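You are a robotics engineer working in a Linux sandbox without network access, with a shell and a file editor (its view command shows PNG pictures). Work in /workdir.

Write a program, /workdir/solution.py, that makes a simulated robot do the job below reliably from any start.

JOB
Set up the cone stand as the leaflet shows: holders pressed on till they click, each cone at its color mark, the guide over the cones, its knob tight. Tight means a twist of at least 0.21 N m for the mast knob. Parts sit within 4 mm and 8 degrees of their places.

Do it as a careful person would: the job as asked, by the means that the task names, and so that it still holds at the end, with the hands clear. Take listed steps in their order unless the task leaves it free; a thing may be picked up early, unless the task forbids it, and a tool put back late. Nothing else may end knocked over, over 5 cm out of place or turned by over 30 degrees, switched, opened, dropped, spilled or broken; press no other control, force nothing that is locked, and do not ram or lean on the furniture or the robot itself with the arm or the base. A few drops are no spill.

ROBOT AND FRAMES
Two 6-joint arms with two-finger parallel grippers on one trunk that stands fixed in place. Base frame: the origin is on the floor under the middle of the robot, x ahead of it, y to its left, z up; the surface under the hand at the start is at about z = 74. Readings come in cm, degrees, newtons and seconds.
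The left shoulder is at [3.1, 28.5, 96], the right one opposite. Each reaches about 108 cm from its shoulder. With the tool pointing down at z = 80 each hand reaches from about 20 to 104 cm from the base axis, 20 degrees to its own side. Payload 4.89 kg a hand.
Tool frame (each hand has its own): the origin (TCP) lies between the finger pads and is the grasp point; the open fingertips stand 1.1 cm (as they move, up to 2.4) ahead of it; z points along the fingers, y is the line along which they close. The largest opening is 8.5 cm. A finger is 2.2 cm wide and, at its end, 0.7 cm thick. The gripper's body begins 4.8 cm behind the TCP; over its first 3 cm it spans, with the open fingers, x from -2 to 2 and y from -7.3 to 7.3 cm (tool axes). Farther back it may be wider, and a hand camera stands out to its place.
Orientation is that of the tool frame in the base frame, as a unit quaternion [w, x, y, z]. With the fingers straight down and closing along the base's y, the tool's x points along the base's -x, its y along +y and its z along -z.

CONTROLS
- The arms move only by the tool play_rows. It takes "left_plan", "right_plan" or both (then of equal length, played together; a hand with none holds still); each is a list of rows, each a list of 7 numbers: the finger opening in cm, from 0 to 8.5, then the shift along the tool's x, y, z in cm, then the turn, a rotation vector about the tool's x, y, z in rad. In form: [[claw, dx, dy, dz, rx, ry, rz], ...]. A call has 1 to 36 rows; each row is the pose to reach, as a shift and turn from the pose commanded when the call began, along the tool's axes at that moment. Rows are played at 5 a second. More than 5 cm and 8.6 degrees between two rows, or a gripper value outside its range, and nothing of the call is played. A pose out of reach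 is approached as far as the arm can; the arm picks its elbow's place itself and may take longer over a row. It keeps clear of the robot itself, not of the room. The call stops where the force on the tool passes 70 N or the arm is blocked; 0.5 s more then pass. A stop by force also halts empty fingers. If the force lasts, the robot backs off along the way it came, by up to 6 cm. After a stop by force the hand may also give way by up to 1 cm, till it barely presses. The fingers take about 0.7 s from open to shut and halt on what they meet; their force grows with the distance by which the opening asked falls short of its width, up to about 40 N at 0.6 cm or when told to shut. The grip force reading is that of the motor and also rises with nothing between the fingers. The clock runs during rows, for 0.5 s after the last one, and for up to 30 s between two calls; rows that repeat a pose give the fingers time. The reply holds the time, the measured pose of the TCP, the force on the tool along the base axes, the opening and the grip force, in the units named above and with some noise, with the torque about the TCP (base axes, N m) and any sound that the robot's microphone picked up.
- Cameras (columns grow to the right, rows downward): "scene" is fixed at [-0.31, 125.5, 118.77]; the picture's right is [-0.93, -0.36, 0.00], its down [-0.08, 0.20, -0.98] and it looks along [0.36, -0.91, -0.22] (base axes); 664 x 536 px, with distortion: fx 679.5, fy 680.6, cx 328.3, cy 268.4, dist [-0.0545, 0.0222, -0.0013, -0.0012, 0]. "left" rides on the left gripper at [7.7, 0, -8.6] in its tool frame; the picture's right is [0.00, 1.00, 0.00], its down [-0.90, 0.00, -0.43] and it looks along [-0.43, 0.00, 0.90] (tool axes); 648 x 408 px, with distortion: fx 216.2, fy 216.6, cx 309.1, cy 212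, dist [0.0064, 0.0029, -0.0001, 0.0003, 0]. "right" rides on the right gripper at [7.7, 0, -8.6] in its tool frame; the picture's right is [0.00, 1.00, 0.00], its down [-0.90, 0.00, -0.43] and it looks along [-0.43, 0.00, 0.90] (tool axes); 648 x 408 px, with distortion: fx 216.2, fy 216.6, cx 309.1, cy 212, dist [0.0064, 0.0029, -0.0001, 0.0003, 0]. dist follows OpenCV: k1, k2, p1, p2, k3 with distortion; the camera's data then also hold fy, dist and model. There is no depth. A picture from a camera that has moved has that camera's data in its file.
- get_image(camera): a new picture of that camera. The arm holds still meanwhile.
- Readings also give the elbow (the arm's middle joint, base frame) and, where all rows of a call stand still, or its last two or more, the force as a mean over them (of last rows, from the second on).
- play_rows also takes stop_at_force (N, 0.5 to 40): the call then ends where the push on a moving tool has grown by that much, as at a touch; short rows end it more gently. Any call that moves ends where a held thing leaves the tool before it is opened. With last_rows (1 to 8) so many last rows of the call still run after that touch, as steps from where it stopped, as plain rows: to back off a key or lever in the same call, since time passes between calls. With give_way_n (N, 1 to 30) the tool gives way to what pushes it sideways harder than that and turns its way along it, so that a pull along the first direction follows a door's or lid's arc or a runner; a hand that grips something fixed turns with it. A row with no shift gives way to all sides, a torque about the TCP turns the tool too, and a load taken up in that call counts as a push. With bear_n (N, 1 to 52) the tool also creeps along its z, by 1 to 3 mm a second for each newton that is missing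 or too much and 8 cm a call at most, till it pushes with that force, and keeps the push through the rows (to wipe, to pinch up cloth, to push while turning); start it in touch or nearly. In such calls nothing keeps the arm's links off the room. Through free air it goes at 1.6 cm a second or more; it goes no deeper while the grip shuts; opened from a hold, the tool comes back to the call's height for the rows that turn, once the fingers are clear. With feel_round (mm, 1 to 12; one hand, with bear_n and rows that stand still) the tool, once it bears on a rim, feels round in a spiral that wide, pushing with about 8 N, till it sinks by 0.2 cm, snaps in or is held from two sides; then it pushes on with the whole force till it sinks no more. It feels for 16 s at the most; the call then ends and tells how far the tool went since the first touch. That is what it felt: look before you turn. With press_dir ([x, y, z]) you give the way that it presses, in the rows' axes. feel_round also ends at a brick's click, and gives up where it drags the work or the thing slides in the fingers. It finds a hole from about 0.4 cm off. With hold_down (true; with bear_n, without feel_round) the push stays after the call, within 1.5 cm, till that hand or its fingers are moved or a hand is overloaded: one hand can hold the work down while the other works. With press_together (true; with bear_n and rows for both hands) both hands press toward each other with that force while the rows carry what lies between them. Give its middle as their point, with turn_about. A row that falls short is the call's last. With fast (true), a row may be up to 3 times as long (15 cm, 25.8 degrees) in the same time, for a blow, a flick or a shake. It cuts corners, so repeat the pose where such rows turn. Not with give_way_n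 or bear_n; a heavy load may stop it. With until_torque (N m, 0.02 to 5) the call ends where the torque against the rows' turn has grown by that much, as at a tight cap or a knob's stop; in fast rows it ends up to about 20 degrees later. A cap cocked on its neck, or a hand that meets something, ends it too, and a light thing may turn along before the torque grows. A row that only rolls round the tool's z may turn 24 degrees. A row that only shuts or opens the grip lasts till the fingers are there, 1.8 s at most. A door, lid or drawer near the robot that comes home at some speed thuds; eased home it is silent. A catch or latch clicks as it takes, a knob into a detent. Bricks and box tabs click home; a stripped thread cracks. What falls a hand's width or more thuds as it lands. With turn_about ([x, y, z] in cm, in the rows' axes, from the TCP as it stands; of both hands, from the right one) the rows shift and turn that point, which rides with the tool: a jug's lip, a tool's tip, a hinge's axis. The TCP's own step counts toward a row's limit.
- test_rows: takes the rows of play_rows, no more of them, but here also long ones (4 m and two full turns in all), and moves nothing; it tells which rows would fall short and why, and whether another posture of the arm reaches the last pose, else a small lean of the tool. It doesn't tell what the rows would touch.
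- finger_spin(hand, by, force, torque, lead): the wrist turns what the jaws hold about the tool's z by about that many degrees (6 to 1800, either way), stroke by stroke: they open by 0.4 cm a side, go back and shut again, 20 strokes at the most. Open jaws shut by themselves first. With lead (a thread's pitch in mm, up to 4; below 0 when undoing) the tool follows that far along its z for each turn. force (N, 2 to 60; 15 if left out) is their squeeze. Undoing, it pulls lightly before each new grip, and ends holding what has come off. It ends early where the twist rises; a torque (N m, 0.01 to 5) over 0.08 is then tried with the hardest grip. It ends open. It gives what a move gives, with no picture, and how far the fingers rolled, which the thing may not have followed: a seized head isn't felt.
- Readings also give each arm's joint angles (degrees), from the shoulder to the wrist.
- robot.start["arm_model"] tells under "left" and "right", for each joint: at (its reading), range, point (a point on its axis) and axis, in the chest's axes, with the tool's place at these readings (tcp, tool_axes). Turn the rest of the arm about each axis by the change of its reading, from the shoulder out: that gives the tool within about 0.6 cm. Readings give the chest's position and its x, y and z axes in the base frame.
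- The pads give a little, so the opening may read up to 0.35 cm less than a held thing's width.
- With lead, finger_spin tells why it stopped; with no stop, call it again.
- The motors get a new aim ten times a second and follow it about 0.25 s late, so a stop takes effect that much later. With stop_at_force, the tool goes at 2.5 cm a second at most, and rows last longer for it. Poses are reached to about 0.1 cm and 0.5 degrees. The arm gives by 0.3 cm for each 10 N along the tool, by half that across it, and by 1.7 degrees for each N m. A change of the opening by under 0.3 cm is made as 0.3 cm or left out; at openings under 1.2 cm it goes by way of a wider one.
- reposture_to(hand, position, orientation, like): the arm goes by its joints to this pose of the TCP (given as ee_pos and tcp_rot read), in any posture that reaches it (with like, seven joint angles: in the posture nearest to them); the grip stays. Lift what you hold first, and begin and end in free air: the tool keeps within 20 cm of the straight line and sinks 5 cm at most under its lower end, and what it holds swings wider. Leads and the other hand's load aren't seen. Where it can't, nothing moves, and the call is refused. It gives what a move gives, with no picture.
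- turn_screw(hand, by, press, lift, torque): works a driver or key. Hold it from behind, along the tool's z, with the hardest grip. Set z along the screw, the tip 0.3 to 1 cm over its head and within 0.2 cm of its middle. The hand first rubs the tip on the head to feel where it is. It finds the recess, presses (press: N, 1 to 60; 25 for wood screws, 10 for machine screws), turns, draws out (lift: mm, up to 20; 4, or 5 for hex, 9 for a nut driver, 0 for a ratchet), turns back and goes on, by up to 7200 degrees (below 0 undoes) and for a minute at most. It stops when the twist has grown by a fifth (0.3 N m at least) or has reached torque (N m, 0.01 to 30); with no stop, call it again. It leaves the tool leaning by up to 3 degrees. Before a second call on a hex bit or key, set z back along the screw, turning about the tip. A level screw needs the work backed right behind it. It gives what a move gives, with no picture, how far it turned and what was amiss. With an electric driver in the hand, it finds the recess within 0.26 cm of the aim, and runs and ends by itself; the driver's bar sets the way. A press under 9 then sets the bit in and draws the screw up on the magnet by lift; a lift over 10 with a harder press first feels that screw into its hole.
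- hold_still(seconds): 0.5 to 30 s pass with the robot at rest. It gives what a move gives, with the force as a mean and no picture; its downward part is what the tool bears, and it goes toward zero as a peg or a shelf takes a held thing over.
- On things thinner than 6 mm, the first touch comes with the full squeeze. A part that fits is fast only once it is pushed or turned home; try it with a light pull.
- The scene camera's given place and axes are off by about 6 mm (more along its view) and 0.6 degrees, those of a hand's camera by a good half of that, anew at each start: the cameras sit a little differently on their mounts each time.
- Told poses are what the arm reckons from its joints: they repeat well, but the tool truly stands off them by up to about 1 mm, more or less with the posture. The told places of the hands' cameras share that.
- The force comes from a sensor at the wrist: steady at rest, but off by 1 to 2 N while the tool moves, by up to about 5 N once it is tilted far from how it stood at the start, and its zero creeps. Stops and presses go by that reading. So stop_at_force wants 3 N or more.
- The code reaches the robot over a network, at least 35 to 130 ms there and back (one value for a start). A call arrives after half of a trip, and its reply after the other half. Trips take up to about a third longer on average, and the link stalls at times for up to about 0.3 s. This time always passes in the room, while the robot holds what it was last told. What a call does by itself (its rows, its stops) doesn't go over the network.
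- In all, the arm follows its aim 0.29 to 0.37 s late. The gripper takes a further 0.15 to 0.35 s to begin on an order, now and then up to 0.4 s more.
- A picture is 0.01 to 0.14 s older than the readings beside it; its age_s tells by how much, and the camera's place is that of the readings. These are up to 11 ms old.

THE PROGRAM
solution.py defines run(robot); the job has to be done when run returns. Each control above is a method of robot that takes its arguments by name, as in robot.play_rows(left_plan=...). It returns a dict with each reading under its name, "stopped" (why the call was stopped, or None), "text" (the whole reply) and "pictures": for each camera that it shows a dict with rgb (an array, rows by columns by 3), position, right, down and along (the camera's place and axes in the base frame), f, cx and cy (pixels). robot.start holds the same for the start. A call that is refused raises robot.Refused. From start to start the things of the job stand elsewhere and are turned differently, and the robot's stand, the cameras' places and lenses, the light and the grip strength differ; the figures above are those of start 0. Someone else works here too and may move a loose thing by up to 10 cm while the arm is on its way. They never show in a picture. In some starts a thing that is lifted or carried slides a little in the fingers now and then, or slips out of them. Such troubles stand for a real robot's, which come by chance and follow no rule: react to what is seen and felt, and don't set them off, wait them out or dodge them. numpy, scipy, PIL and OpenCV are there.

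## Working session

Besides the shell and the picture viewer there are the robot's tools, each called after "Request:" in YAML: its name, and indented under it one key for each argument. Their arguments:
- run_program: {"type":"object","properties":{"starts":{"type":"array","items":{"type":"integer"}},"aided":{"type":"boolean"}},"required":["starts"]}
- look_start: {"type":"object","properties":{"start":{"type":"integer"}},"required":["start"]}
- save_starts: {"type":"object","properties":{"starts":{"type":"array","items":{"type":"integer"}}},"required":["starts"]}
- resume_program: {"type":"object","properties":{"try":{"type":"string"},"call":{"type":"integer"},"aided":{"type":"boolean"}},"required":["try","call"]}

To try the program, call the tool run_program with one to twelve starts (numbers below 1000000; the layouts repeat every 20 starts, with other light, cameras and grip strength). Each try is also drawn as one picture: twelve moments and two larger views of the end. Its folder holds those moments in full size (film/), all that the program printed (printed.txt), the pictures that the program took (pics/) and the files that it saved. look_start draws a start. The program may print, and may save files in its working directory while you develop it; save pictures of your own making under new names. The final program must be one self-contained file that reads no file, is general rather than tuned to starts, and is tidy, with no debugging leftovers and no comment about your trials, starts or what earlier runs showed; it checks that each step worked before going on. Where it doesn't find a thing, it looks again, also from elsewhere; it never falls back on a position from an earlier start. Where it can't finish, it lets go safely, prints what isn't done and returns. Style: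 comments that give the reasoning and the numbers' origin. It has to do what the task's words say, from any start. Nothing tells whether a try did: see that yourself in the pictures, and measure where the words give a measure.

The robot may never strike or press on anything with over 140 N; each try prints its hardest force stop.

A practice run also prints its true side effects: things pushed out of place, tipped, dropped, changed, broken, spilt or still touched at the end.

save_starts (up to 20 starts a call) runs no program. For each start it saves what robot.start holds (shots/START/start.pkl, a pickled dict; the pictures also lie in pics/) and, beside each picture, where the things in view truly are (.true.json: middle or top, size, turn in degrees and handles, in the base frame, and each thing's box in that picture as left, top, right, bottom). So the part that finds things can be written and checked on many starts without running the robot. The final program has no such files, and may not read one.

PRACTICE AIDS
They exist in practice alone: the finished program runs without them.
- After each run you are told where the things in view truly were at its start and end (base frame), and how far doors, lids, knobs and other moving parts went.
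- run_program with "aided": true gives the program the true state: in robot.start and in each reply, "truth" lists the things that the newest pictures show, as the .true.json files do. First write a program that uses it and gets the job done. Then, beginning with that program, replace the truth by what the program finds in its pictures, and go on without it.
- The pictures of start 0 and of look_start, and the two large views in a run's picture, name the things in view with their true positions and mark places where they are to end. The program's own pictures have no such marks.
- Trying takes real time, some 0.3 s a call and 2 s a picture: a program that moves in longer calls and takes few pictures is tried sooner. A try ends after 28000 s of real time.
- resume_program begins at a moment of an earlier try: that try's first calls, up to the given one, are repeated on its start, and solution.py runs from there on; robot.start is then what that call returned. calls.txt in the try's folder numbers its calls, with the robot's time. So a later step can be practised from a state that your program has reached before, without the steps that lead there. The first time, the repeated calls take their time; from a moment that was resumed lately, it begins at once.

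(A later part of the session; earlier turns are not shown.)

```bash
cd /workdir/dev; cat p5_scene.py
```

```text
# ---------------------------------------------------------------- what is where

@dataclass(eq=False)
class Kind:
    name: str
    shape: Shape
    top: float             # its height
    period: int = 0        # the turn after which it looks and fits the same; 0 for round parts
    rest: float = 0.0      # how far over the board it is laid out
    blocks: Shape = None   # the wooden blocks that it is laid out in or on
    lying: float = 90.0    # its tilt when it lies on its side
    spines: tuple = ()     # long straight edges, by their ends
    tips: float = 0.0      # how far over its foot the fingertips go
    width: float = 0.0     # its width between the fingers there
    spare: tuple = ()      # (pose, width) of other places to grip it, once it has fallen
    clear: float = 0.0     # how far over its seat it is free of what it goes on
    mouth: float = 0.0     # how far over its seat it stops if it misses
    push: float = 0.0      # N that bring it home
    aloft: Shape = None    # its shape in the air, where that differs

    @cached_property
    def turns(self):
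        return [Pose(R=turn(Z, a)) for a in range(0, 360, self.period or 15)]

    @cached_property
    def holds(self):
        """(cost, tool in the part's frame, width) for each way in which the open hand fits round it."""
        # The pads meet the part's axis 1.1 behind their tips, whose lowest corner stays at self.tips.
        places = [(0, Pose(Z * (self.tips + 1.1 * np.abs(tool_axes(0, lean)[2]).sum())), self.width, lean) for lean in range(-100, 101, 10)]
        places += [(1, at, width, lean) for at, width in self.spare for lean in range(-180, 180, 15)]
        holds = []
        for (cost, at, width, lean), yaw in itertools.product(places, (0, 180) if self.period == 360 else (0,)):
            tool, balls = at @ Pose(R=tool_axes(yaw, lean)) @ Pose(Z * (1.1 - fingertip(width))), hand_balls(width + 2)
            if not cost or (self.shape.gap(tool @ balls[:, :3]) > balls[:, 3]).all():
                holds.append((cost, tool, width))
        return holds

    def resting(self, tilt, bearing, height=0.0):
        """A pose in which it rests that high over the origin, its top tilted towards the bearing."""
        R = turn(Z, bearing) @ turn(Y, tilt)
        return Pose(-R[:, 2] * (1, 1, 0) * self.top / 2 + Z * (height - (self.shape.hull @ R[2]).min()), R)


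BASE = Kind("base", base_shape(), PIN_TOP, 360)
# A holder slides down its pin with up to 14 N and clicks at about 25 N; the other fits are loose.
HOLDER = Kind("holder", holder_shape(), HOLDER_TOP, lying=105, tips=1.3, width=3.2, spare=[(Pose(0.4 * Z), 4.8)],
              clear=6.0, mouth=6.0, push=28, aloft=holder_shape(aloft=True))
CONE = Kind("cone", cone_shape(), CONE_TOP, lying=95, tips=7.7, width=4.25, spare=[(Pose(5.5 * Z), 4.95)],
            clear=5.6, mouth=5.5, push=8)
UPRIGHT_BLOCK = block_shape(0, 2.4, square(3.4))
GUIDE_BLOCKS = block_shape(-GUIDE_REST, -0.1, rectangle(-1.6, 1.6, -2, 2), rectangle(-7.6, -5.2, 7.1, 8.1), rectangle(-7.6, -5.2, -8.1, -7.1))
MAST = Kind("mast", mast_shape(), MAST_TOP, 90, 0, UPRIGHT_BLOCK, spines=[[(0.89, 0.89, z) for z in (0, MAST_TOP)]], tips=10.7, width=1.8,
            spare=[(Pose(z * Z), 1.8) for z in (2, 4.5, 7, 9.5)], clear=3.0, mouth=3.0, push=20)
ROD = Kind("rod", rod_shape(), ROD_TOP, 90, 0, UPRIGHT_BLOCK, lying=86.5, spines=[[(0.59, 0.59, z) for z in (0, ROD_SHOULDER)]], tips=12.45, width=1.2,
           spare=[(Pose(z * Z), 1.2) for z in (2, 4.5, 7, 9.5)], clear=3.0, mouth=3.0, push=20)
GUIDE = Kind("guide", guide_shape(), HUB_TOP, 360, GUIDE_REST, GUIDE_BLOCKS, lying=-90,
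             spines=[[(x - SOCKET_X, y, z) for y in (-12.8, 12.8)] for x in (-0.8, 0.8) for z in (0, BAR_TOP)], tips=0.3, width=2.8,
             spare=[(Pose(1.1 * Z), 2.8)] + [(Pose((-SOCKET_X, y, 0.6), turn(Z, 90)), 1.6) for y in (-7.5, -3, 3, 7.5)],
             clear=3.4, mouth=2.1, push=8)
KNOB = Kind("knob", knob_shape(), KNOB_TOP, tips=0.35, width=2.95, spare=[(Pose(0.8 * Z), 2.95)], clear=1.2, mouth=1.2)
KIT = {BASE: 1, GUIDE: 1, CONE: 4, MAST: 1, ROD: 1, HOLDER: 4, KNOB: 1}   # large before small: they hide things
BOARD, LEAFLET = board_shape(), leaflet_shape()
# Agreement: right fits mostly reach 0.6 to 0.9, wrong ones stay under 0.55 and bare board under 0.3.
GOOD, FAIR, FAINT = 0.6, 0.45, 0.33


class Part:
    """A part of the kit. It rides with its carrier: the hand that holds it, or the part that it is set on."""

    def __init__(self, kind):
        self.kind, self.carrier, self.local = kind, None, Pose()
        self.lost = True     # it has to be looked for
        self.colour = None
        self.home = None     # where it was last picked up
        self.seat = None     # once it is mounted: its place on its carrier, without the play

    @property
    def pose(self):
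        return self.carrier.pose @ self.local if self.carrier else self.local

    @property
    def middle(self):
        return self.pose @ (0, 0, self.kind.top / 2)

    def put(self, pose, carrier=None):
        self.carrier, self.local, self.lost = carrier, carrier.pose.inv() @ pose if carrier else pose, False

    def lose(self):
        self.put(self.pose)
        self.lost = True

    def stack(self):
        """Itself and the parts that it rests on."""
        return [self] + (self.carrier.stack() if isinstance(self.carrier, Part) else [])


def find_board(views):
    """The board's pose from its green mat, or None: first by the green area, then by the mat's edges."""
    grid = np.stack(np.meshgrid(np.arange(15.0, 110), np.arange(-85.0, 86), [74 + BOARD_THICK], indexing="ij"), -1)[:, :, 0]
    votes = np.zeros(grid.shape[:2], np.float32)
    for view in views:
        green, light = (view.rgb[..., 1] + 3) / (view.rgb[..., 0] + 3), view.rgb.sum(2)
        green /= np.median(green[light >= np.percentile(light, 80)])   # the pale table tells the colour cast
        seen = view.shows(grid.reshape(-1, 3)).reshape(votes.shape)
        votes += seen * np.where(view.sample(view.project(grid), green) > 1.25, 1, -0.5)
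    share = cv2.blur(votes, tuple(int(2 * half) - 1 for half in BOARD_HALF[::-1]), borderType=cv2.BORDER_CONSTANT)
    middle = grid[np.unravel_index(share.argmax(), share.shape)]
    ways = [Pose(R=turn(Z, a)) for a in np.arange(-12, 12.1, 1.5)]
    pose = fit(BOARD, Belief(next(search(BOARD, ways, middle, (2, 2), views)), (1, 1, 0.05, 0.05, 0.05, 1)), views)
    return pose if share.max() > 0.2 and agreement(BOARD, pose, views) > 0.2 else None


def resting_ways(kind, doubt):
    """Poses on the board in which a part may rest: as laid out (doubt 0), or in ever rarer ways (1 to 3)."""
    def around(tilts, step, *heights):
        return [kind.resting(tilt, a, z) for tilt in tilts for a in np.arange(0, 360, step) for z in heights]

    if kind.period == 360:   # flat things: askew, or slid off their blocks
        return [[kind.resting(0, a, kind.rest) for a in (-3, 0, 3)],
                [kind.resting(0, a, z) for a in range(-45, 46, 3) for z in {0, kind.rest}], [], []][doubt]
    if kind.spines:          # off their feet, these are found by their long edges
        return [[Pose()], [Pose(R=turn(Z, a)) for a in range(15, kind.period, 15)], [], []][doubt]
    step = 8 if kind.top > 10 else 15   # so that its ends are never more than half a cm off
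    return [[Pose()],
            [Pose(Z * z) for z in (-BOARD_THICK, PLATE_TOP, 3, 4.5, 6, 7.5)]   # on the table, the base or a pin
            + around([17, 33] if kind.top < 10 else [8], 45, -0.6),            # with one side off the board's rim
            around([kind.lying], step, 0) + [kind.resting(180, 0, z) for z in (-BOARD_THICK, 0, PLATE_TOP)],
            around([kind.lying], step, -BOARD_THICK, PLATE_TOP) + around([25, 50, 72, 125, 150], 2 * step, 0.5)][doubt]


def colour_at(points, views, screens, unseen=None):
    """The typical logarithms of red, green and blue at the points; the median leaves out glare and print."""
    seen = np.vstack([view.sample(view.project(points)[None])[0][view.shows(points, screens)] for view in views])
    return np.log(np.median(seen, 0) + 5) if len(seen) else unseen


def best(scored):
    return max(scored, key=lambda item: item[0], default=(0, None))


def gap(points, things):
    """How far each point lies outside all the (shape, pose) things."""
    return np.min([shape.gap(pose.inv() @ points) for shape, pose in things] + [np.full(len(points), 99)], 0)


class Scene:
    """The board, the parts and what must not be touched."""

    def __init__(self, board):
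        self.board = board
        self.parts = [Part(kind) for kind, count in KIT.items() for _ in range(count)]
        self.blocks = {}   # (shape, pose) by kind
        table = block_shape(-80, -BOARD_THICK, square(200))
        basket = block_shape(0, 13, rectangle(18, 60, 26, 80))   # the corner of the table with the basket of cloth
        # Till the leaflet is found, all the room in which it may lean back behind the board counts as taken.
        wall = block_shape(0, 30, rectangle(0, 30, -32, 32)), board @ Pose((17, 0, -BOARD_THICK), turn(Y, 27))
        self.room = [(BOARD, board), (table, board), (basket, board), wall]

    def all(self, kind):
        return [part for part in self.parts if part.kind is kind]

    def one(self, kind):
        return self.all(kind)[0]

    def loose(self, kind):
        return [part for part in self.all(kind) if not part.carrier]

    def known(self, but=None):
        """The parts whose places are known, but for one and what rides on it."""
        return [part for part in self.parts if not any(under.lost or under is but for under in part.stack())]

    def screens(self, but=None):
        """(shape, pose) of all on the board that may hide or hinder something."""
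        return [(part.kind.shape, part.pose) for part in self.known(but)] + list(self.blocks.values())

    def ceiling(self):
        """The TCP's height that clears the tallest loose part, and the stand if that is lost, wherever they are."""
        tops = [part.pose.p[2] + part.kind.top for part in self.parts if part.seat and part not in self.known()]
        return max(tops + [self.board.p[2] + ROD_TOP]) + 4.5

    def clearance(self, hand, tools, opening, part=None, grip=None):
        """The least gaps to the room and to all but part, of the hand at these poses, with part at grip if given."""
        balls = hand_balls(opening)
        if grip:
            balls = np.vstack([balls, np.pad(grip @ part.kind.shape.hull, ((0, 0), (0, 1)))])
        points = np.vstack([np.vstack([tool @ balls[:, :3], hand.wrist(tool)[0]]) for tool in tools])
        radii = np.tile(np.append(balls[:, 3], 8), len(tools))
        return tuple((gap(points, things) - radii).min() for things in (self.room, self.screens(part)))

    def is_free(self, kind, pose, but=None):
        """Whether a part could be there without sharing room with another, or with the table or the leaflet."""
        points = pose @ np.vstack([kind.shape.hull, np.outer((0.25, 0.5, 0.75), Z * kind.top)])
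        return gap(points, self.room[1:] + [(part.kind.shape, part.pose) for part in self.known(but)]).min() > -0.5

    def find_leaflet(self, views):
        """Knowing its true place frees the strip of table behind the board, where a fallen part may lie."""
        ways = [Pose((0, 0, -BOARD_THICK), turn(Z, a) @ turn(Y, 27)) for a in range(-16, 17, 2)]
        guesses = search(LEAFLET, ways, self.board @ (24, 0, 0), (5, 14), views)
        guesses = (pose for pose in guesses if (self.board.inv() @ pose.p)[0] > BOARD_HALF[0] + 2)   # not the board's rim
        poses = [fit(LEAFLET, Belief(pose, (1, 1, 0.05, 0.05, 1, 2)), views) for pose in itertools.islice(guesses, 3)]
        score, pose = best([(agreement(LEAFLET, pose, views), pose) for pose in poses])
        print("   leaflet", round(score, 2), pose and (self.board.inv() @ pose.p, round(pose.yaw)))  # DEV
        if score > GOOD:
            self.room[-1] = LEAFLET, pose

    def with_riders(self, part):
        """The part's kind, with all that rides on it joined to the shape."""
        stack = [other for other in self.parts if part in other.stack()]
        if len(stack) == 1:
            return part.kind
        shape = Shape()
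        for other in stack:
            shape.join(other.kind.shape, part.pose.inv() @ other.pose)
        return replace(part.kind, shape=shape)

    def shows(self, part, views):
        """Whether the pictures would show enough of the part, if it is where it was."""
        screens = [(other.kind.shape, other.pose) for other in self.known() if other is not part]
        return sum(len(view.edges(part.kind.shape, part.pose, screens)[0]) for view in views) >= ENOUGH

    def refine(self, kind, guess, views, screens):
        """(agreement, pose) of a loose part. One view tells only its place on the board; several tell a tilt too."""
        play = 0.5 if kind in (MAST, ROD) else 0.05   # these two stand loosely in their blocks
        guesses, fits = [guess], []
        if len(views) > 1:
            pose = fit(kind.shape, Belief(guess, (1, 1, 0.5, 10, 10, 10), pivot=Z * kind.top / 2), views, screens)
            if kind is MAST and pose.tilt > 20:   # only the bore tells its top from its foot
                ends = pose, pose @ Pose(Z * kind.top, turn(Y, 180))
                kept, turned = (np.sum(support(kind.shape, end, views, screens) - 0.35) for end in ends)
                print("   ends", round(turned - kept, 1))  # DEV
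                pose = ends[int(turned > kept + 1)]
            fits.append((agreement(kind.shape, pose, views, screens) - 0.06, pose))   # level, unless clearly not
            heights = self.board.p[2] + np.array([kind.rest, 0, -BOARD_THICK, PLATE_TOP])
            level = Pose((*pose.p[:2], heights[np.abs(heights - pose.p[2]).argmin()]), turn(Z, pose.yaw))
            guesses = [level] if pose.tilt < 40 else []
        for guess in guesses:
            pose = fit(kind.shape, Belief(guess, (1, 1, 0.02, play, play, 4)), views, screens)
            fits.append((agreement(kind.shape, pose, views, screens), pose))
        return best(fits)

    def verify(self, kind, guesses, views, count, but=None):
        """(agreement, pose) of those of the first few guesses that look like a part of that kind and have room."""
        guesses = (pose for pose in guesses if self.is_free(kind, pose, but))
        found = [self.refine(kind, guess, views, self.screens(but)) for guess in itertools.islice(guesses, count)]
        return [(score, pose) for score, pose in found if score > FAINT and self.is_free(kind, pose, but)]

    def guesses(self, kind, doubt, middle, half, views):
        """Poses within half of the middle in which a part may have come to rest, likeliest first."""
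        def unexplained(points):
            near = (np.abs(points - middle)[:, :2] < np.add(half, 8)).all(1) & (points[:, 2] < self.ceiling())
            return near & (gap(points, self.room + self.screens()) > 0.35)

        if kind.spines and doubt >= 2:
            edges = itertools.islice(straight_edges(views, unexplained), *((0, 12) if doubt == 2 else (12, 40)))
            return search_along(kind.shape, kind.spines, edges, views, self.screens())
        ways = [Pose(R=self.board.R) @ way for way in resting_ways(kind, doubt)]
        return search(kind.shape, ways, np.append(middle[:2], self.board.p[2]), half, views, self.screens()) if ways else ()

    def take_stock(self, kinds, regions, doubts=4):
        """Looks for the lost parts of these kinds; a region is (middle, half, views). Tells whether all were found.

        A fair fit is accepted only after all the ways of resting have failed to give a good one.
        """
        found = {kind: [] for kind in kinds}
        for doubt, kind in itertools.product(range(doubts + 1), kinds):
            lost = [part for part in self.all(kind) if part.lost]
            for region in regions if lost and doubt < doubts else ():
                whole, views = self.with_riders(lost[0]), region[2]
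                poses = self.verify(whole, self.guesses(whole, doubt, *region), views, 2 * len(lost) + 3 + 2 * doubt)
                found[kind] += [(score, pose, views) for score, pose in poses]
            for score, pose, views in sorted(found[kind], key=lambda item: -item[0]):
                if lost and score > (GOOD if doubt < doubts else FAIR) and self.is_free(kind, pose):
                    print("   stock", kind.name, doubt, round(score, 2), pose.p, round(pose.yaw), round(pose.tilt), np.round([item[0] for item in found[kind]], 2), views[-1].no)  # DEV
                    self.place(lost.pop(), pose, views)
        return not any(part.lost for part in self.parts if part.kind in kinds)

    def place(self, part, pose, views):
        part.put(pose)
        if part.kind is CONE:
            flank = [turn(Z, a) @ (3.05 - 0.095 * z, 0, z) for a in range(0, 360, 20) for z in (4, 6, 8)]
            part.colour = colour_at(pose @ flank, views, self.screens(), part.colour)
        elif part.kind.blocks and part.kind not in self.blocks:
            self.blocks[part.kind] = part.kind.blocks, pose

    def track(self, part, views):
        """Measures a loose part at or near its last place; returns the agreement."""
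        kind, screens = self.with_riders(part), self.screens(part)
        score, pose = self.refine(kind, part.pose, views, screens)
        if score < GOOD:
            guesses = search(kind.shape, [Pose(R=part.pose.R)], part.pose.p, (1.5, 1.5), views, screens)
            score, pose = best([(score, pose)] + [(other - 0.05, at) for other, at in self.verify(kind, guesses, views, 2, part)])
        print("   track", part.kind.name, round(score, 2), pose.p, round(pose.yaw, 1), round(pose.tilt, 1), views[-1].no)  # DEV
        if score > FAINT:
            part.put(pose)
        return score
```

```bash
cd /workdir/dev; head -c 29000 p6_job.py
```

```text
# ---------------------------------------------------------------- moving the hands and the parts

def slant(tool):
    """The cost of a hand that doesn't point straight down; near level, or with one finger under the other, it won't do."""
    tilt = 180 - tool.tilt
    return tilt / 50 + (tilt / 70) ** 2 if tilt < 73 and abs(tool.R[2, 1]) < 0.75 else np.inf


class Workplace:
    """Both hands over the board: getting about, looking, picking up and setting down."""

    def __init__(self, robot):
        self.hands = [Hand(robot, "left"), Hand(robot, "right")]
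        self.scene = None
        self.marks = None   # the colours of the base's four marks

    def held(self, hand):
        return next((part for part in self.scene.parts if part.carrier is hand), None)

    def nearest_hand(self, point):
        return min(self.hands, key=lambda hand: flat(point - hand.shoulder))

    # ------------------------------------------------------------ getting about

    def park(self, hand):
        """Beside the board's near corner, out of the other hand's way."""
        goal = Pose((42, 45 * hand.outward, 108), DOWN)
        if np.linalg.norm(hand.pose.p - goal.p) > 2:
            self.travel(hand, goal, alone=False)

    def travel(self, hand, goal, alone=True):
        """Up, over and down, no higher than it takes to clear everything: what slips then hasn't far to fall."""
        for other in self.hands:
            if alone and other is not hand:
                self.park(other)
        part = self.held(hand)
        opening = hand.width if part else max(hand.width, hand.opening)

        def over(pose, z):   # far out, the arm can't lift as high as near its shoulder
            raised = (pose.shifted(Z * rise) for rise in np.arange(z - pose.p[2], 0, -1.0))
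            return next((tool for tool in raised if hand.reaches(tool, stretch=0.99)), pose)

        lowest = min(hand.pose.p[2], goal.p[2])
        if flat(goal.p - hand.pose.p) > 3 and (not part or self.scene.one(BASE).lost):
            # An empty hand crosses above all, in case something has been moved into its way.
            lowest = self.scene.ceiling() + (part.kind.top if part else 0)
        for z, pull in itertools.product(lowest + np.arange(0, 40.0), (0, 8, 16)):
            a, b = over(hand.pose, z), over(goal, z)
            via = between(a, b, 0.5)
            stops = [a, via.shifted((-pull, 0, max(z - via.p[2], 0))), b] if pull else [a, b]
            tools = [a] + [tool for start, end in zip(stops, stops[1:]) for tool in line(start, end, 1.5)]
            if hand.reaches(*tools[1:], stretch=0.995) and min(self.scene.clearance(hand, tools, opening, part, part and part.local)) > 0.9:
                for stop in (*stops, goal):
                    if np.linalg.norm(stop.p - hand.pose.p) > 0.3 or stop is b:
                        hand.move(stop, 2.0 if part else 3.5)   # gently with a load
                return
        raise Trouble(f"no free way for the {hand.side} hand")

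    def look_from(self, hand, place, yaw=0.0, lean=0.0):
        """A picture with the TCP at that place, or as near to it as the hand gets freely."""
        place = np.append(place[:2], max(place[2], self.scene.ceiling() - 1))
        for back, up in sorted(itertools.product(range(0, 30, 3), range(0, 24, 3)), key=sum):
            tool = Pose(place + back * unit((hand.shoulder - place) * (1, 1, 0)) + up * Z, tool_axes(yaw, lean))
            if hand.reaches(tool) and min(self.scene.clearance(hand, [tool], 8.5)) > 2:
                self.travel(hand, tool)
                return hand.look()
        raise Trouble(f"no place for the {hand.side} hand to look from")

    # ------------------------------------------------------------ finding the parts

    def survey(self):
        """Finds the board, calibrates both hand cameras on it and finds the parts."""
        for x, z in ((58, 110), (45, 115), (68, 115)):
            for hand in self.hands:
                hand.move(Pose((x, 24 * hand.outward, z), DOWN))
            board = find_board([hand.look() for hand in self.hands])
            if board:
                break
        else:
            raise Impasse("the board wasn't found")
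        self.scene, regions, views = Scene(board), [], []
        for hand in self.hands:
            views.append(self.calibrate_camera(hand))
            regions.append(self.look_over(hand, 0))
        self.scene.find_leaflet(views + [near for _, _, (near, _, _) in regions])
        if not self.scene.take_stock(KIT, regions, 3):
            self.restock()

    def calibrate_camera(self, hand):
        """Finds the error of the camera's mount from the base and the guide, seen under rolls and tilts.

        Returns the first picture, which shows the middle of the board and what is behind it.
        """
        scene = self.scene
        parts = base, _ = scene.one(BASE), scene.one(GUIDE)
        before = None if base.lost else base.pose
        for attempt in range(4):
            for part in parts:
                part.lose()
            first = self.look_from(hand, scene.board @ (4, 5 * attempt * hand.outward, 28))
            if not scene.take_stock((BASE, GUIDE), [(scene.board.p, (20, 22), [first])], 2 if attempt else 1):
                continue
            views = [self.look_from(hand, scene.board @ (x, 0, 19), yaw, lean)
                     for yaw, lean, x in ((0, -20, -1), (80, 0, -3), (0, 25, -6), (-80, 0, -3), (0, 0, -1))]
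            things = [(part.kind.shape, Belief(part.pose, (1, 1, 0.3, 0.05, 0.05, 2))) for part in parts]
            mount, poses = calibrate(views, things, hand.mount)
            scores = [agreement(part.kind.shape, pose, [view]) for part, pose in zip(parts, poses) for view in views]
            print("  ", hand.side, mount.p, np.degrees(rotvec(mount.R)), [p.p for p in poses], np.round(scores, 2))  # DEV
            if min(scores) > FAIR:   # else one of the two was moved between the pictures
                break
        else:
            raise Impasse("the base and the guide weren't both found")
        hand.mount = mount
        # The arms disagree by about 1 mm; the second one takes the first one's frame.
        if before and np.linalg.norm(poses[0].p - before.p) < 0.4:
            hand.bias = poses[0].p - before.p
            hand.pose = hand.pose.shifted(-hand.bias)
        for part, pose in zip(parts, poses):
            part.put(pose.shifted(-hand.bias))
        scene.board.p[2] = base.pose.p[2]
        scene.blocks[GUIDE] = GUIDE.blocks, parts[1].pose
        patch = np.array([(MARK_X + x, y, PLATE_TOP) for x in (-0.3, 0, 0.3) for y in (-1.5, -1.2, -0.9, 0.9, 1.2, 1.5)])
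        self.marks = [colour_at(poses[0] @ (patch + y * Y), views, ()) for y in PIN_Y]
        first.camera = first.told.shifted(-hand.bias) @ mount
        return first

    def look_over(self, hand, shift):
        """Three pictures of the hand's half of the board, as a region to search in."""
        board = self.scene.board
        views = [self.look_from(hand, board @ (x + shift, y * hand.outward, z))
                 for x, y, z in ((-3, 17, 25), (3, 29, 33), (-3, 40, 25))]
        return board @ (0, 24 * hand.outward, 0), (22 + abs(shift), 26 + abs(shift)), views

    def look_round(self, place):
        """Three pictures of what lies round a place, as a region to search in."""
        above = np.append(place[:2], self.scene.board.p[2] + 22)
        hand = self.nearest_hand(place)
        return place, (16, 16), [self.look_from(hand, above + shift) for shift in ((-3, 11, 0), (9, 0, 3), (-3, -11, 0))]

    def restock(self, place=None):
        """After a change: checks the loose parts round that place and looks for the lost ones, further and further."""
        scene = self.scene
        for shift in (0, 8, -8) if place is None else (None, 0, 8, -8):
            regions = [self.look_round(place)] if shift is None else [self.look_over(hand, shift) for hand in self.hands]
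            for part in scene.known():
                middle, half, views = min(regions, key=lambda region: flat(region[0] - part.middle))
                near = not part.carrier and (np.abs(part.middle - middle)[:2] < half).all()
                if near and scene.shows(part, views) and scene.track(part, views) < FAIR:
                    part.lose()
            if scene.take_stock(KIT, regions):
                return
        raise Impasse("not found: " + ", ".join(part.kind.name for part in scene.parts if part.lost))

    # ------------------------------------------------------------ choosing a grip

    def best_turn(self, hand, part, pose, tool_in_part, opening, mounting=False, give=0.0):
        """(cost, tool in the part's frame): the part's like turn that suits the hand best at that pose.

        The hand may stay up to give higher than the grip asks, to keep its fingertips off the ground.
        """
        kind, choice = part.kind, (np.inf, None)
        rise = kind.clear + 2 if mounting else 4
        likes = [pose @ like @ tool_in_part for like in kind.turns]
        for least, tool in sorted(((slant(tool) + abs(heading(tool)) / 200, tool) for tool in likes), key=lambda item: item[0]):
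            if least >= choice[0]:
                break
            if not hand.reaches(tool):
                continue
            lift = np.clip(0.12 - self.scene.clearance(hand, [tool], opening - 2)[0], 0, give) if give else 0
            tool = tool.shifted(Z * lift)
            tools = [tool, tool.shifted(Z * rise / 2), tool.shifted(Z * rise), tool.shifted(-4 * tool.up)]
            if mounting and kind is KNOB:   # it has to be turned as well
                tools += [pose @ Pose(R=turn(Z, a)) @ pose.inv() @ tool for a in (-45, 45)]
            if hand.reaches(*tools):
                room, things = self.scene.clearance(hand, tools, opening, part)
                stretch = max(hand.wrist(tool)[1] for tool in tools)
                cost = least + max(0.8 - things, 0) + 3 * max(stretch - 0.8, 0) + lift
                if room > 0.05 and things > 0.1 and cost < choice[0]:
                    choice = cost, pose.inv() @ tool
        return choice

    def plan(self, part, start, goal, mounting=False):
        """(cost, hand, tool in the part's frame, width) of the best grip that is free at both poses of the part."""
        def least(hold):
            return hold[0] + sum(min(slant(pose @ like @ hold[1]) for like in part.kind.turns) for pose in (start, goal))

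        choice = (np.inf, None, None, None)
        for bound, (extra, tool, width) in sorted(((least(hold), hold) for hold in part.kind.holds), key=lambda item: item[0]):
            for hand in self.hands if bound < choice[0] else ():
                cost, grip = self.best_turn(hand, part, start, tool, width + 2, give=0.9)
                if cost < choice[0]:
                    cost += extra + 0.25 * (hand is not self.nearest_hand(start.p))
                    cost += self.best_turn(hand, part, goal, grip, width + 1.3, mounting)[0]
                    choice = min(choice, (cost, hand, grip, width), key=lambda item: item[0])
        return choice

    def better_rest(self, part, seat, cost):
        """(plan, pose) to set a fallen part down so that it can be taken to its seat at well under that cost, or None."""
        scene, kind = self.scene, part.kind
        others = scene.screens(part)
        spots = scene.board @ [(x, y, 0) for x in range(-6, 7, 3) for y in range(-33, 34, 3)]
        merit = np.minimum(gap(spots + 0.5 * Z, others), 12) - flat(spots - part.middle) / 10 - np.abs(spots[:, 0] - 58) / 10
        chosen = []
        for spot in spots[np.argsort(-merit)]:   # roomy, near and in easy reach
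            if len(chosen) < 3 and all(flat(spot - other) > 8 for other in chosen):
                chosen.append(spot)
        upright = [] if kind in (MAST, ROD) else [(0, a) for a in ((0, 80, -80) if kind is GUIDE else (0,))]
        lying = [(kind.lying, a) for a in range(0, 360, 45)] if kind is not KNOB else []   # the knob would roll away
        for ways, spot in itertools.product((upright, lying), chosen):
            options = []
            for pose in (kind.resting(*way).shifted(spot) for way in ways):
                if gap(pose @ kind.shape.hull, others).min() > 1:
                    plan = self.plan(part, part.pose, pose.shifted(0.25 * Z))
                    then = self.plan(part, pose, seat, True)[0] if plan[1] else np.inf
                    options += [(-plan[0] - 2 * then, plan, pose)] if then < cost - 1.5 else []
            if options:
                return best(options)[1:]
        return None

    # ------------------------------------------------------------ picking up and setting down

    def confirm(self, part):
        """Looks whether a loose part is still in its place, as someone may have moved it; returns the pictures."""
        hand = self.nearest_hand(part.middle)
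        above = np.append(part.middle[:2], 2 * part.middle[2] - self.scene.board.p[2] + 11)
        shifts = [7 * hand.outward * Y]
        if part.pose.tilt > 5:   # from beyond both its ends and from aside; the camera is 7.7 short of the TCP
            along = unit(part.pose.up * (1, 1, 0))
            aside = np.cross(Z, along) * (1 if along[1] > 0 else -1)
            shifts = [np.minimum(shift + 7.7 * X, (9, 99, 0)) for shift in (18 * along, 11 * aside, -18 * along)]
        views = [self.look_from(hand, above + shift) for shift in shifts]
        if self.scene.track(part, views) < FAIR:
            part.lose()
            raise Trouble("it isn't where it was")
        return views

    def pick(self, part, views, hand, tool, width):
        """Grips a loose part with the tool at that pose in its frame, looking again on the way."""
        scene, kind = self.scene, part.kind
        planned = part.pose @ tool
        print("   pick", kind.name, hand.side, "heading", round(heading(planned)), "lean", round(angle(tool.up, -Z)), "tool tilt", round(angle(planned.up, -Z)))  # DEV
        hand.opening = width + 2.0
        self.travel(hand, planned.shifted(-max(kind.top - kind.tips + 1.5, 4) * planned.up))
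        for final in (False, True):
            views = [hand.look()] + ([] if final else views)
            if scene.track(part, views) < FAINT and (not final or scene.shows(part, views)):
                part.lose()
                raise Trouble("it was gone when the hand got there")
            grasp = part.pose @ tool
            if flat(grasp.p - planned.p) > 1.2 or angle(grasp.up, planned.up) > 8:
                raise Trouble("it lies otherwise than it seemed from afar")
            if not final:
                hand.move(grasp.shifted(grasp.up * ((hand.pose.p - grasp.p) @ grasp.up)))
                hand.feel(grasp.p - hand.pose.p, 8)
                if np.linalg.norm(grasp.p - hand.pose.p) > 0.5:
                    raise Trouble("the fingers met something on their way round it")
        if flat(grasp.p - hand.pose.p) > 0.12:
            hand.move(Pose((*grasp.p[:2], hand.pose.p[2]), grasp.R))
        hand.jaws(0)
        if abs(hand.width - width) > 0.45:
            raise Trouble(f"the fingers shut to {hand.width} cm, not to {width}")
        hand.gripped, part.home = hand.width, part.pose
        hand.look()  # DEV
        # The pads centre the part and turn it square to themselves.
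        pad, square_on = tool @ (0, 0, fingertip(width) - 1.1), hand.pose.inv() @ part.pose
        R = swing(square_on.R @ tool.R[:, 1], Y) @ square_on.R
        part.put(hand.pose @ Pose((square_on @ pad) * (1, 0, 1) - R @ pad, R), hand)

    def check_grip(self, hand, part, view):
        """Measures the held part anew. It can slide along the pads and swing between them.

        One picture tells distance poorly, so a slide is believed only where it agrees clearly better.
        """
        if not hand.holds():
            raise Trouble("it has left the fingers")
        shape, pad, fits = part.kind.aloft or part.kind.shape, part.local.inv() @ (0, 0, fingertip(hand.width) - 1.1), []
        for handicap, sigma, reaches in ((0, (0.02, 0.02, 0.02, 0.4, 0.1, 1), (3, 2, 1.5)),
                                         (0.1, (0.2, 0.02, 0.5, 0.4, 4, 1), (16, 12, 10, 8, 6, 4, 3, 2, 1.5, 1.5))):
            pose = fit(shape, Belief(part.pose, sigma, hand.pose.R, pad), [view], reaches=reaches)
            fits.append((agreement(shape, pose, [view]) - handicap, pose))
            seen = hand.pose.inv() @ pose  # DEV
            print("   grip", part.kind.name, handicap, round(fits[-1][0] + handicap, 2), "pad", seen @ pad - part.local @ pad, "foot", seen.p - part.local.p, "rot", np.degrees(rotvec(seen.R @ part.local.R.T)), "w", hand.width, view.no)  # DEV
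        part.put(best(fits)[1], hand)

    def let_go(self, hand, part):
        hand.jaws(hand.width + 1.3)
        hand.move(hand.pose.shifted(-max(part.kind.top - part.kind.tips + 2, 4) * hand.pose.up), 2)

    def set_down(self, hand, part, pose):
        """Lowers the held part to that pose by feel, and lets it go."""
        _, grip = self.best_turn(hand, part, pose.shifted(0.25 * Z), part.local.inv(), hand.width + 1.3)
        self.travel(hand, (pose @ (grip or part.local.inv())).shifted(3.5 * Z))
        self.check_grip(hand, part, hand.look())
        hand.feel(-Z * ((part.pose @ part.kind.shape.hull)[:, 2].min() - (pose @ part.kind.shape.hull)[:, 2].min() + 0.4), 4)
        part.put(part.pose)
        self.let_go(hand, part)

    def fetch(self, part, seat):
        """Grips a loose part so that it can be taken to its seat; returns the hand.

        A fallen part is first stood up, or laid down another way round, where that gives a better grip.
        """
        for _ in range(4):
            views = self.confirm(part)
            cost, *plan = self.plan(part, part.pose, seat, True)
            detour = (part.pose.tilt > 40 and part.kind not in (MAST, ROD) or cost > 9) and self.better_rest(part, seat, cost)
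            print("   plan", round(cost, 2), detour and (detour[1].p, round(detour[1].tilt)))  # DEV
            if not detour:
                break
            (_, hand, *grip), pose = detour
            self.pick(part, views, hand, *grip)
            self.set_down(hand, part, pose)
        if cost == np.inf or detour:
            raise Trouble("there is no free grip on it")
        self.pick(part, views, *plan)
        return plan[0]

    def free_hands(self):
        """After trouble: puts back what is still held, and draws the fingers out of what is not."""
        for hand in self.hands:
            part = self.held(hand)
            if part and hand.holds():
                try:
                    hand.move(hand.pose.shifted(4 * Z), 2)
                    self.set_down(hand, part, part.home)
                except Trouble:
                    if self.held(hand) and hand.holds():
                        hand.feel(-40 * Z, 3)   # no way back: down onto whatever is below
            if self.held(hand):
                part.lose()
                hand.wait(2)   # what fell may still be rolling
            hand.jaws(max(hand.opening, min(hand.width + 1.3, 8.5)))
            if self.scene.clearance(hand, [hand.pose], hand.opening)[1] < 1.5:
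                hand.move(hand.pose.shifted(-5 * hand.pose.up), 2)


# ---------------------------------------------------------------- putting the stand together

# Offsets to try in turn when a part misses its mouth: the fits forgive about 1 mm.
PECKS = [np.zeros(3)] + [turn(Z, a) @ X * r for r, n in ((0.13, 6), (0.26, 12)) for a in np.arange(n) * 360 / n]


class Job(Workplace):
    def seat_pose(self, part, target, seat):
        """Where the part is to go: in line with the mouth of its target, which may lean in its play."""
        mouth = target.pose @ (seat + Z * part.kind.mouth)
        up = unit(mouth - self.scene.one(BASE).pose @ (SOCKET_X, 0, PLATE_TOP)) if part.kind is KNOB else Z
        return Pose(mouth - up * part.kind.mouth, swing(Z, up) @ turn(Z, target.pose.yaw))

    def measure(self, part, views):
        """Measures a part of the stand anew, after all that it rests on; returns the agreement, None if it is hidden."""
        scene, shape = self.scene, part.kind.shape
        if part.carrier:
            self.measure(part.carrier, views)
            play = 0.05 if part.kind is HOLDER else 1.5
            belief = Belief(part.carrier.pose @ part.seat, (0.1, 0.1, 0.03, play, play, 3))
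        else:
            belief = Belief(part.pose, (0.5, 0.5, 0.02, 0.05, 0.05, 2))
        screens = [(other.kind.shape, other.pose) for other in scene.known() if other is not part]
        if not scene.shows(part, views):
            return None
        starts = [part.pose]
        if part.kind is GUIDE:   # its long bar swings further in its play than a fit reaches
            ways = [Pose(R=belief.pose.R @ turn(Z, a)) for a in range(-10, 11, 2)]
            starts.append(next(search(shape, ways, belief.pose.p, (1, 1), views, screens)))
        poses = [fit(shape, belief, views, screens, (9, 6, 4, 3, 2, 1.5, 1.5), start) for start in starts]
        score, pose = best((agreement(shape, pose, views, screens), pose) for pose in poses)
        print("   measure", part.kind.name, round(score, 2), "moved", pose.p - part.pose.p, "top", pose @ (0, 0, part.kind.top), "yaw", round(pose.yaw, 1), "tilt", round(pose.tilt, 1), views[-1].no)  # DEV
        if score < FAINT or pose.tilt > 6:
            return 0
        if part.kind is not HOLDER:   # the base tells a holder's place better than the holder does
            part.put(pose, part.carrier)
        return score

    def in_place(self, hand, part):
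        """Whether the part is seen on its seat: from where the hand is, else from the sides."""
        if (self.measure(part, [hand.look()]) or 0) > GOOD:
            return True
        above = part.pose @ (0, 0, part.kind.top + 9)
        for shifts in (((0, 6, 0), (0, -6, 0)), ((5, 0, 4), (-5, 0, 4))):
            if (self.measure(part, [self.look_from(hand, above + shift) for shift in shifts]) or 0) > FAIR:
                return True
        return False

    def join(self, hand, part, target, seat):
        """Brings the held part into the mouth of its target; returns the force that the wrist read in free air."""
        kind = part.kind
        _, grip = self.best_turn(hand, part, self.seat_pose(part, target, seat), part.local.inv(), hand.width + 1.3, True)
        if grip is None:
            raise Trouble("its place is out of reach")
        like = grip @ part.local

        def over(height, side=(0, 0, 0)):
            pose = self.seat_pose(part, target, seat)
            return (pose @ like @ part.local.inv()).shifted(pose.up * height + side)

        for tries, offset in enumerate(PECKS):
            if tries % 4 == 0:
                # What is held hides the wobbly top of the mast, so that is seen from both sides first.
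                views = []
                for side in (-4, 4, 0) if target.kind in (MAST, ROD, GUIDE) else (0,):
                    tool = over(kind.clear + 1.5, side * over(0).R[:, 1])
                    if not side or hand.reaches(tool, stretch=0.99) and min(self.scene.clearance(hand, [tool], hand.width, part, part.local)) > 1:
                        self.travel(hand, tool)
                        views.append(hand.look())
                self.check_grip(hand, part, views[-1])
                if self.measure(target.carrier if kind is CONE else target, views) == 0:
                    self.scene.one(BASE).lose()
                    raise Trouble("the stand isn't where it was")
            hand.move(over(kind.clear + 0.3, offset), 2)
            free = hand.force
            hand.feel(over(kind.mouth - 1, offset).p - hand.pose.p, 15 if kind is HOLDER else 5)
            sunk = over(kind.mouth).p[2] - hand.pose.p[2]
            print("   peck", tries, "sunk", round(sunk, 2), "off", (hand.pose.p - over(kind.mouth - sunk).p)[:2], hand.force, hand.stopped and "stop")  # DEV
            if not hand.holds():
                raise Trouble("it has left the fingers")
            if sunk > 0.3:
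                return free
            hand.move(hand.pose.shifted(Z * (kind.clear + 0.3 - kind.mouth + sunk)), 1)
        raise Trouble("it doesn't go in")

    def press_home(self, hand, part, seat, free):
        """Pushes the part down to its seat (a pose); a holder has to click as well."""
        kind = part.kind
        hand.clicked = False
        hand.feel(-Z * (part.pose.p[2] - seat.p[2] - 0.3), kind.push)
        for force in (kind.push, kind.push, 1.2 * kind.push + 2, 1.4 * kind.push + 4):
            hand.press(-Z, force, 1.4 + max(part.pose.p[2] - seat.p[2], 0))
            left = part.pose.p[2] - seat.p[2]
            print("   press", force, "left", part.pose.p - seat.p, hand.force, hand.clicked)  # DEV
            if left < -1.5:
                raise Trouble("it went past its seat")
            if left < 0.25 and hand.force[2] - free[2] > force / 2 and (hand.clicked or kind is not HOLDER):
                return
        # Pulling a holder off its pin again would lift the base.
        raise (Impasse if kind is HOLDER else Trouble)("it doesn't go home")

    def tighten(self, hand, knob, guide):
        """Screws the knob down in strokes about its own axis, in small steps once the twist rises."""
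        seat = self.seat_pose(knob, guide, HUB_TOP * Z)
        axis = Pose(knob.pose.p, seat.R)
        grip = axis.inv() @ hand.pose

        def tool(a):
            return axis @ Pose(R=turn(Z, a)) @ grip

        def swung():
            return (axis.inv() @ hand.pose @ grip.inv()).yaw

        def swing_to(goal, step=8.0, **options):
            """From the height it has, the tool sinks by 0.2 a turn, twice the pitch: that keeps a light push on the thread."""
            start, height = swung(), (hand.pose.p - tool(0).p) @ axis.up if hand.opening == 0 else 0
            arc = np.linspace(start, goal, int(np.ceil(abs(goal - start) / step)) + 1)[1:]
            lead = 0.2 / 360 if hand.opening == 0 else 0
            hand.play([tool(a).shifted(axis.up * (height + lead * (a - start))) for a in (*arc, goal)], **options)
            return start - swung()

        def twist():
            return (hand.torque + np.cross(hand.pose.p - axis.p, hand.force) / 100) @ axis.up

        def free(half):
            tools = [tool(a) for a in np.linspace(-half, half, 9)]
            return hand.reaches(*tools) and self.scene.clearance(hand, tools, KNOB.width + 1, knob)[0] > 1

        half = next((half for half in (80, 60) if free(half)), 45)
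        # For the later grips the fingertips stay 0.7 over the hub: lower, they would rub on its corners.
        heights = [0.7 - KNOB.tips, 0.95 - KNOB.tips]
        zero, turned, wary, firm, anew = twist(), 0, 0, 0, False
        # The thread runs with 0.03 N m for 6.3 turns; then the twist grows by 0.012 N m a degree.
        # The aim is 0.33; a weak grip may slip on the flutes before, so 20 degrees at over 0.26 do as well.
        for _ in range(10 * 180 // half + 80):
            if anew or swung() < 4 - half:
                hand.jaws(KNOB.width + 1)
                axis = axis.shifted(axis.up * ((seat.p - axis.p) @ axis.up + heights[0]))
                swing_to(half, 20, fast=True)
                zero, anew = twist(), False
                hand.jaws(0)
            turned += swing_to(swung() - 4) if wary else swing_to(-half, until_torque=0.1)
            wary = 8 if hand.stopped or twist() - zero > 0.1 else max(wary - 1, 0)
            firm += twist() - zero > 0.26
            print("   turn", round(swung()), round(twist() - zero, 3), hand.width, hand.force, wary, bool(hand.stopped), round(turned), "tip", round((seat.inv() @ hand.pose @ (0, 0, fingertip(hand.width)))[2], 2))  # DEV
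            if twist() - zero > 0.33 or firm == 5:
                if turned > 6.1 * 360 or len(heights) == 1:
                    break
                heights, firm, anew = heights[1:], 0, True   # too early: a higher grip tells whether it was the hub
        else:
            raise Impasse("it doesn't get tight")
        # The twist has dragged the guide to the end of its play; the knob, being tight, takes it back.
        swing_to(swung() + 6, 2)
        for _ in range(5):
            seen = self.measure(guide, [hand.look()])
            askew = wrap(guide.pose.yaw - self.scene.one(BASE).pose.yaw) if seen else -3 * (twist() - zero > -0.02)
            print("   askew", askew, twist() - zero)  # DEV
            if abs(askew) < 1.5 or twist() - zero < -0.1:
                break
            swing_to(swung() - np.clip(askew, -5, 5), 2)

    def mount(self, part, target, seat):
        """Takes a loose part to its seat, a point in the target's frame, and looks whether it stays there."""
        print("MOUNT", part.kind.name, part.pose.p)  # DEV
        hand = self.fetch(part, self.seat_pose(part, target, seat))
        free = self.join(hand, part, target, seat)
  
```

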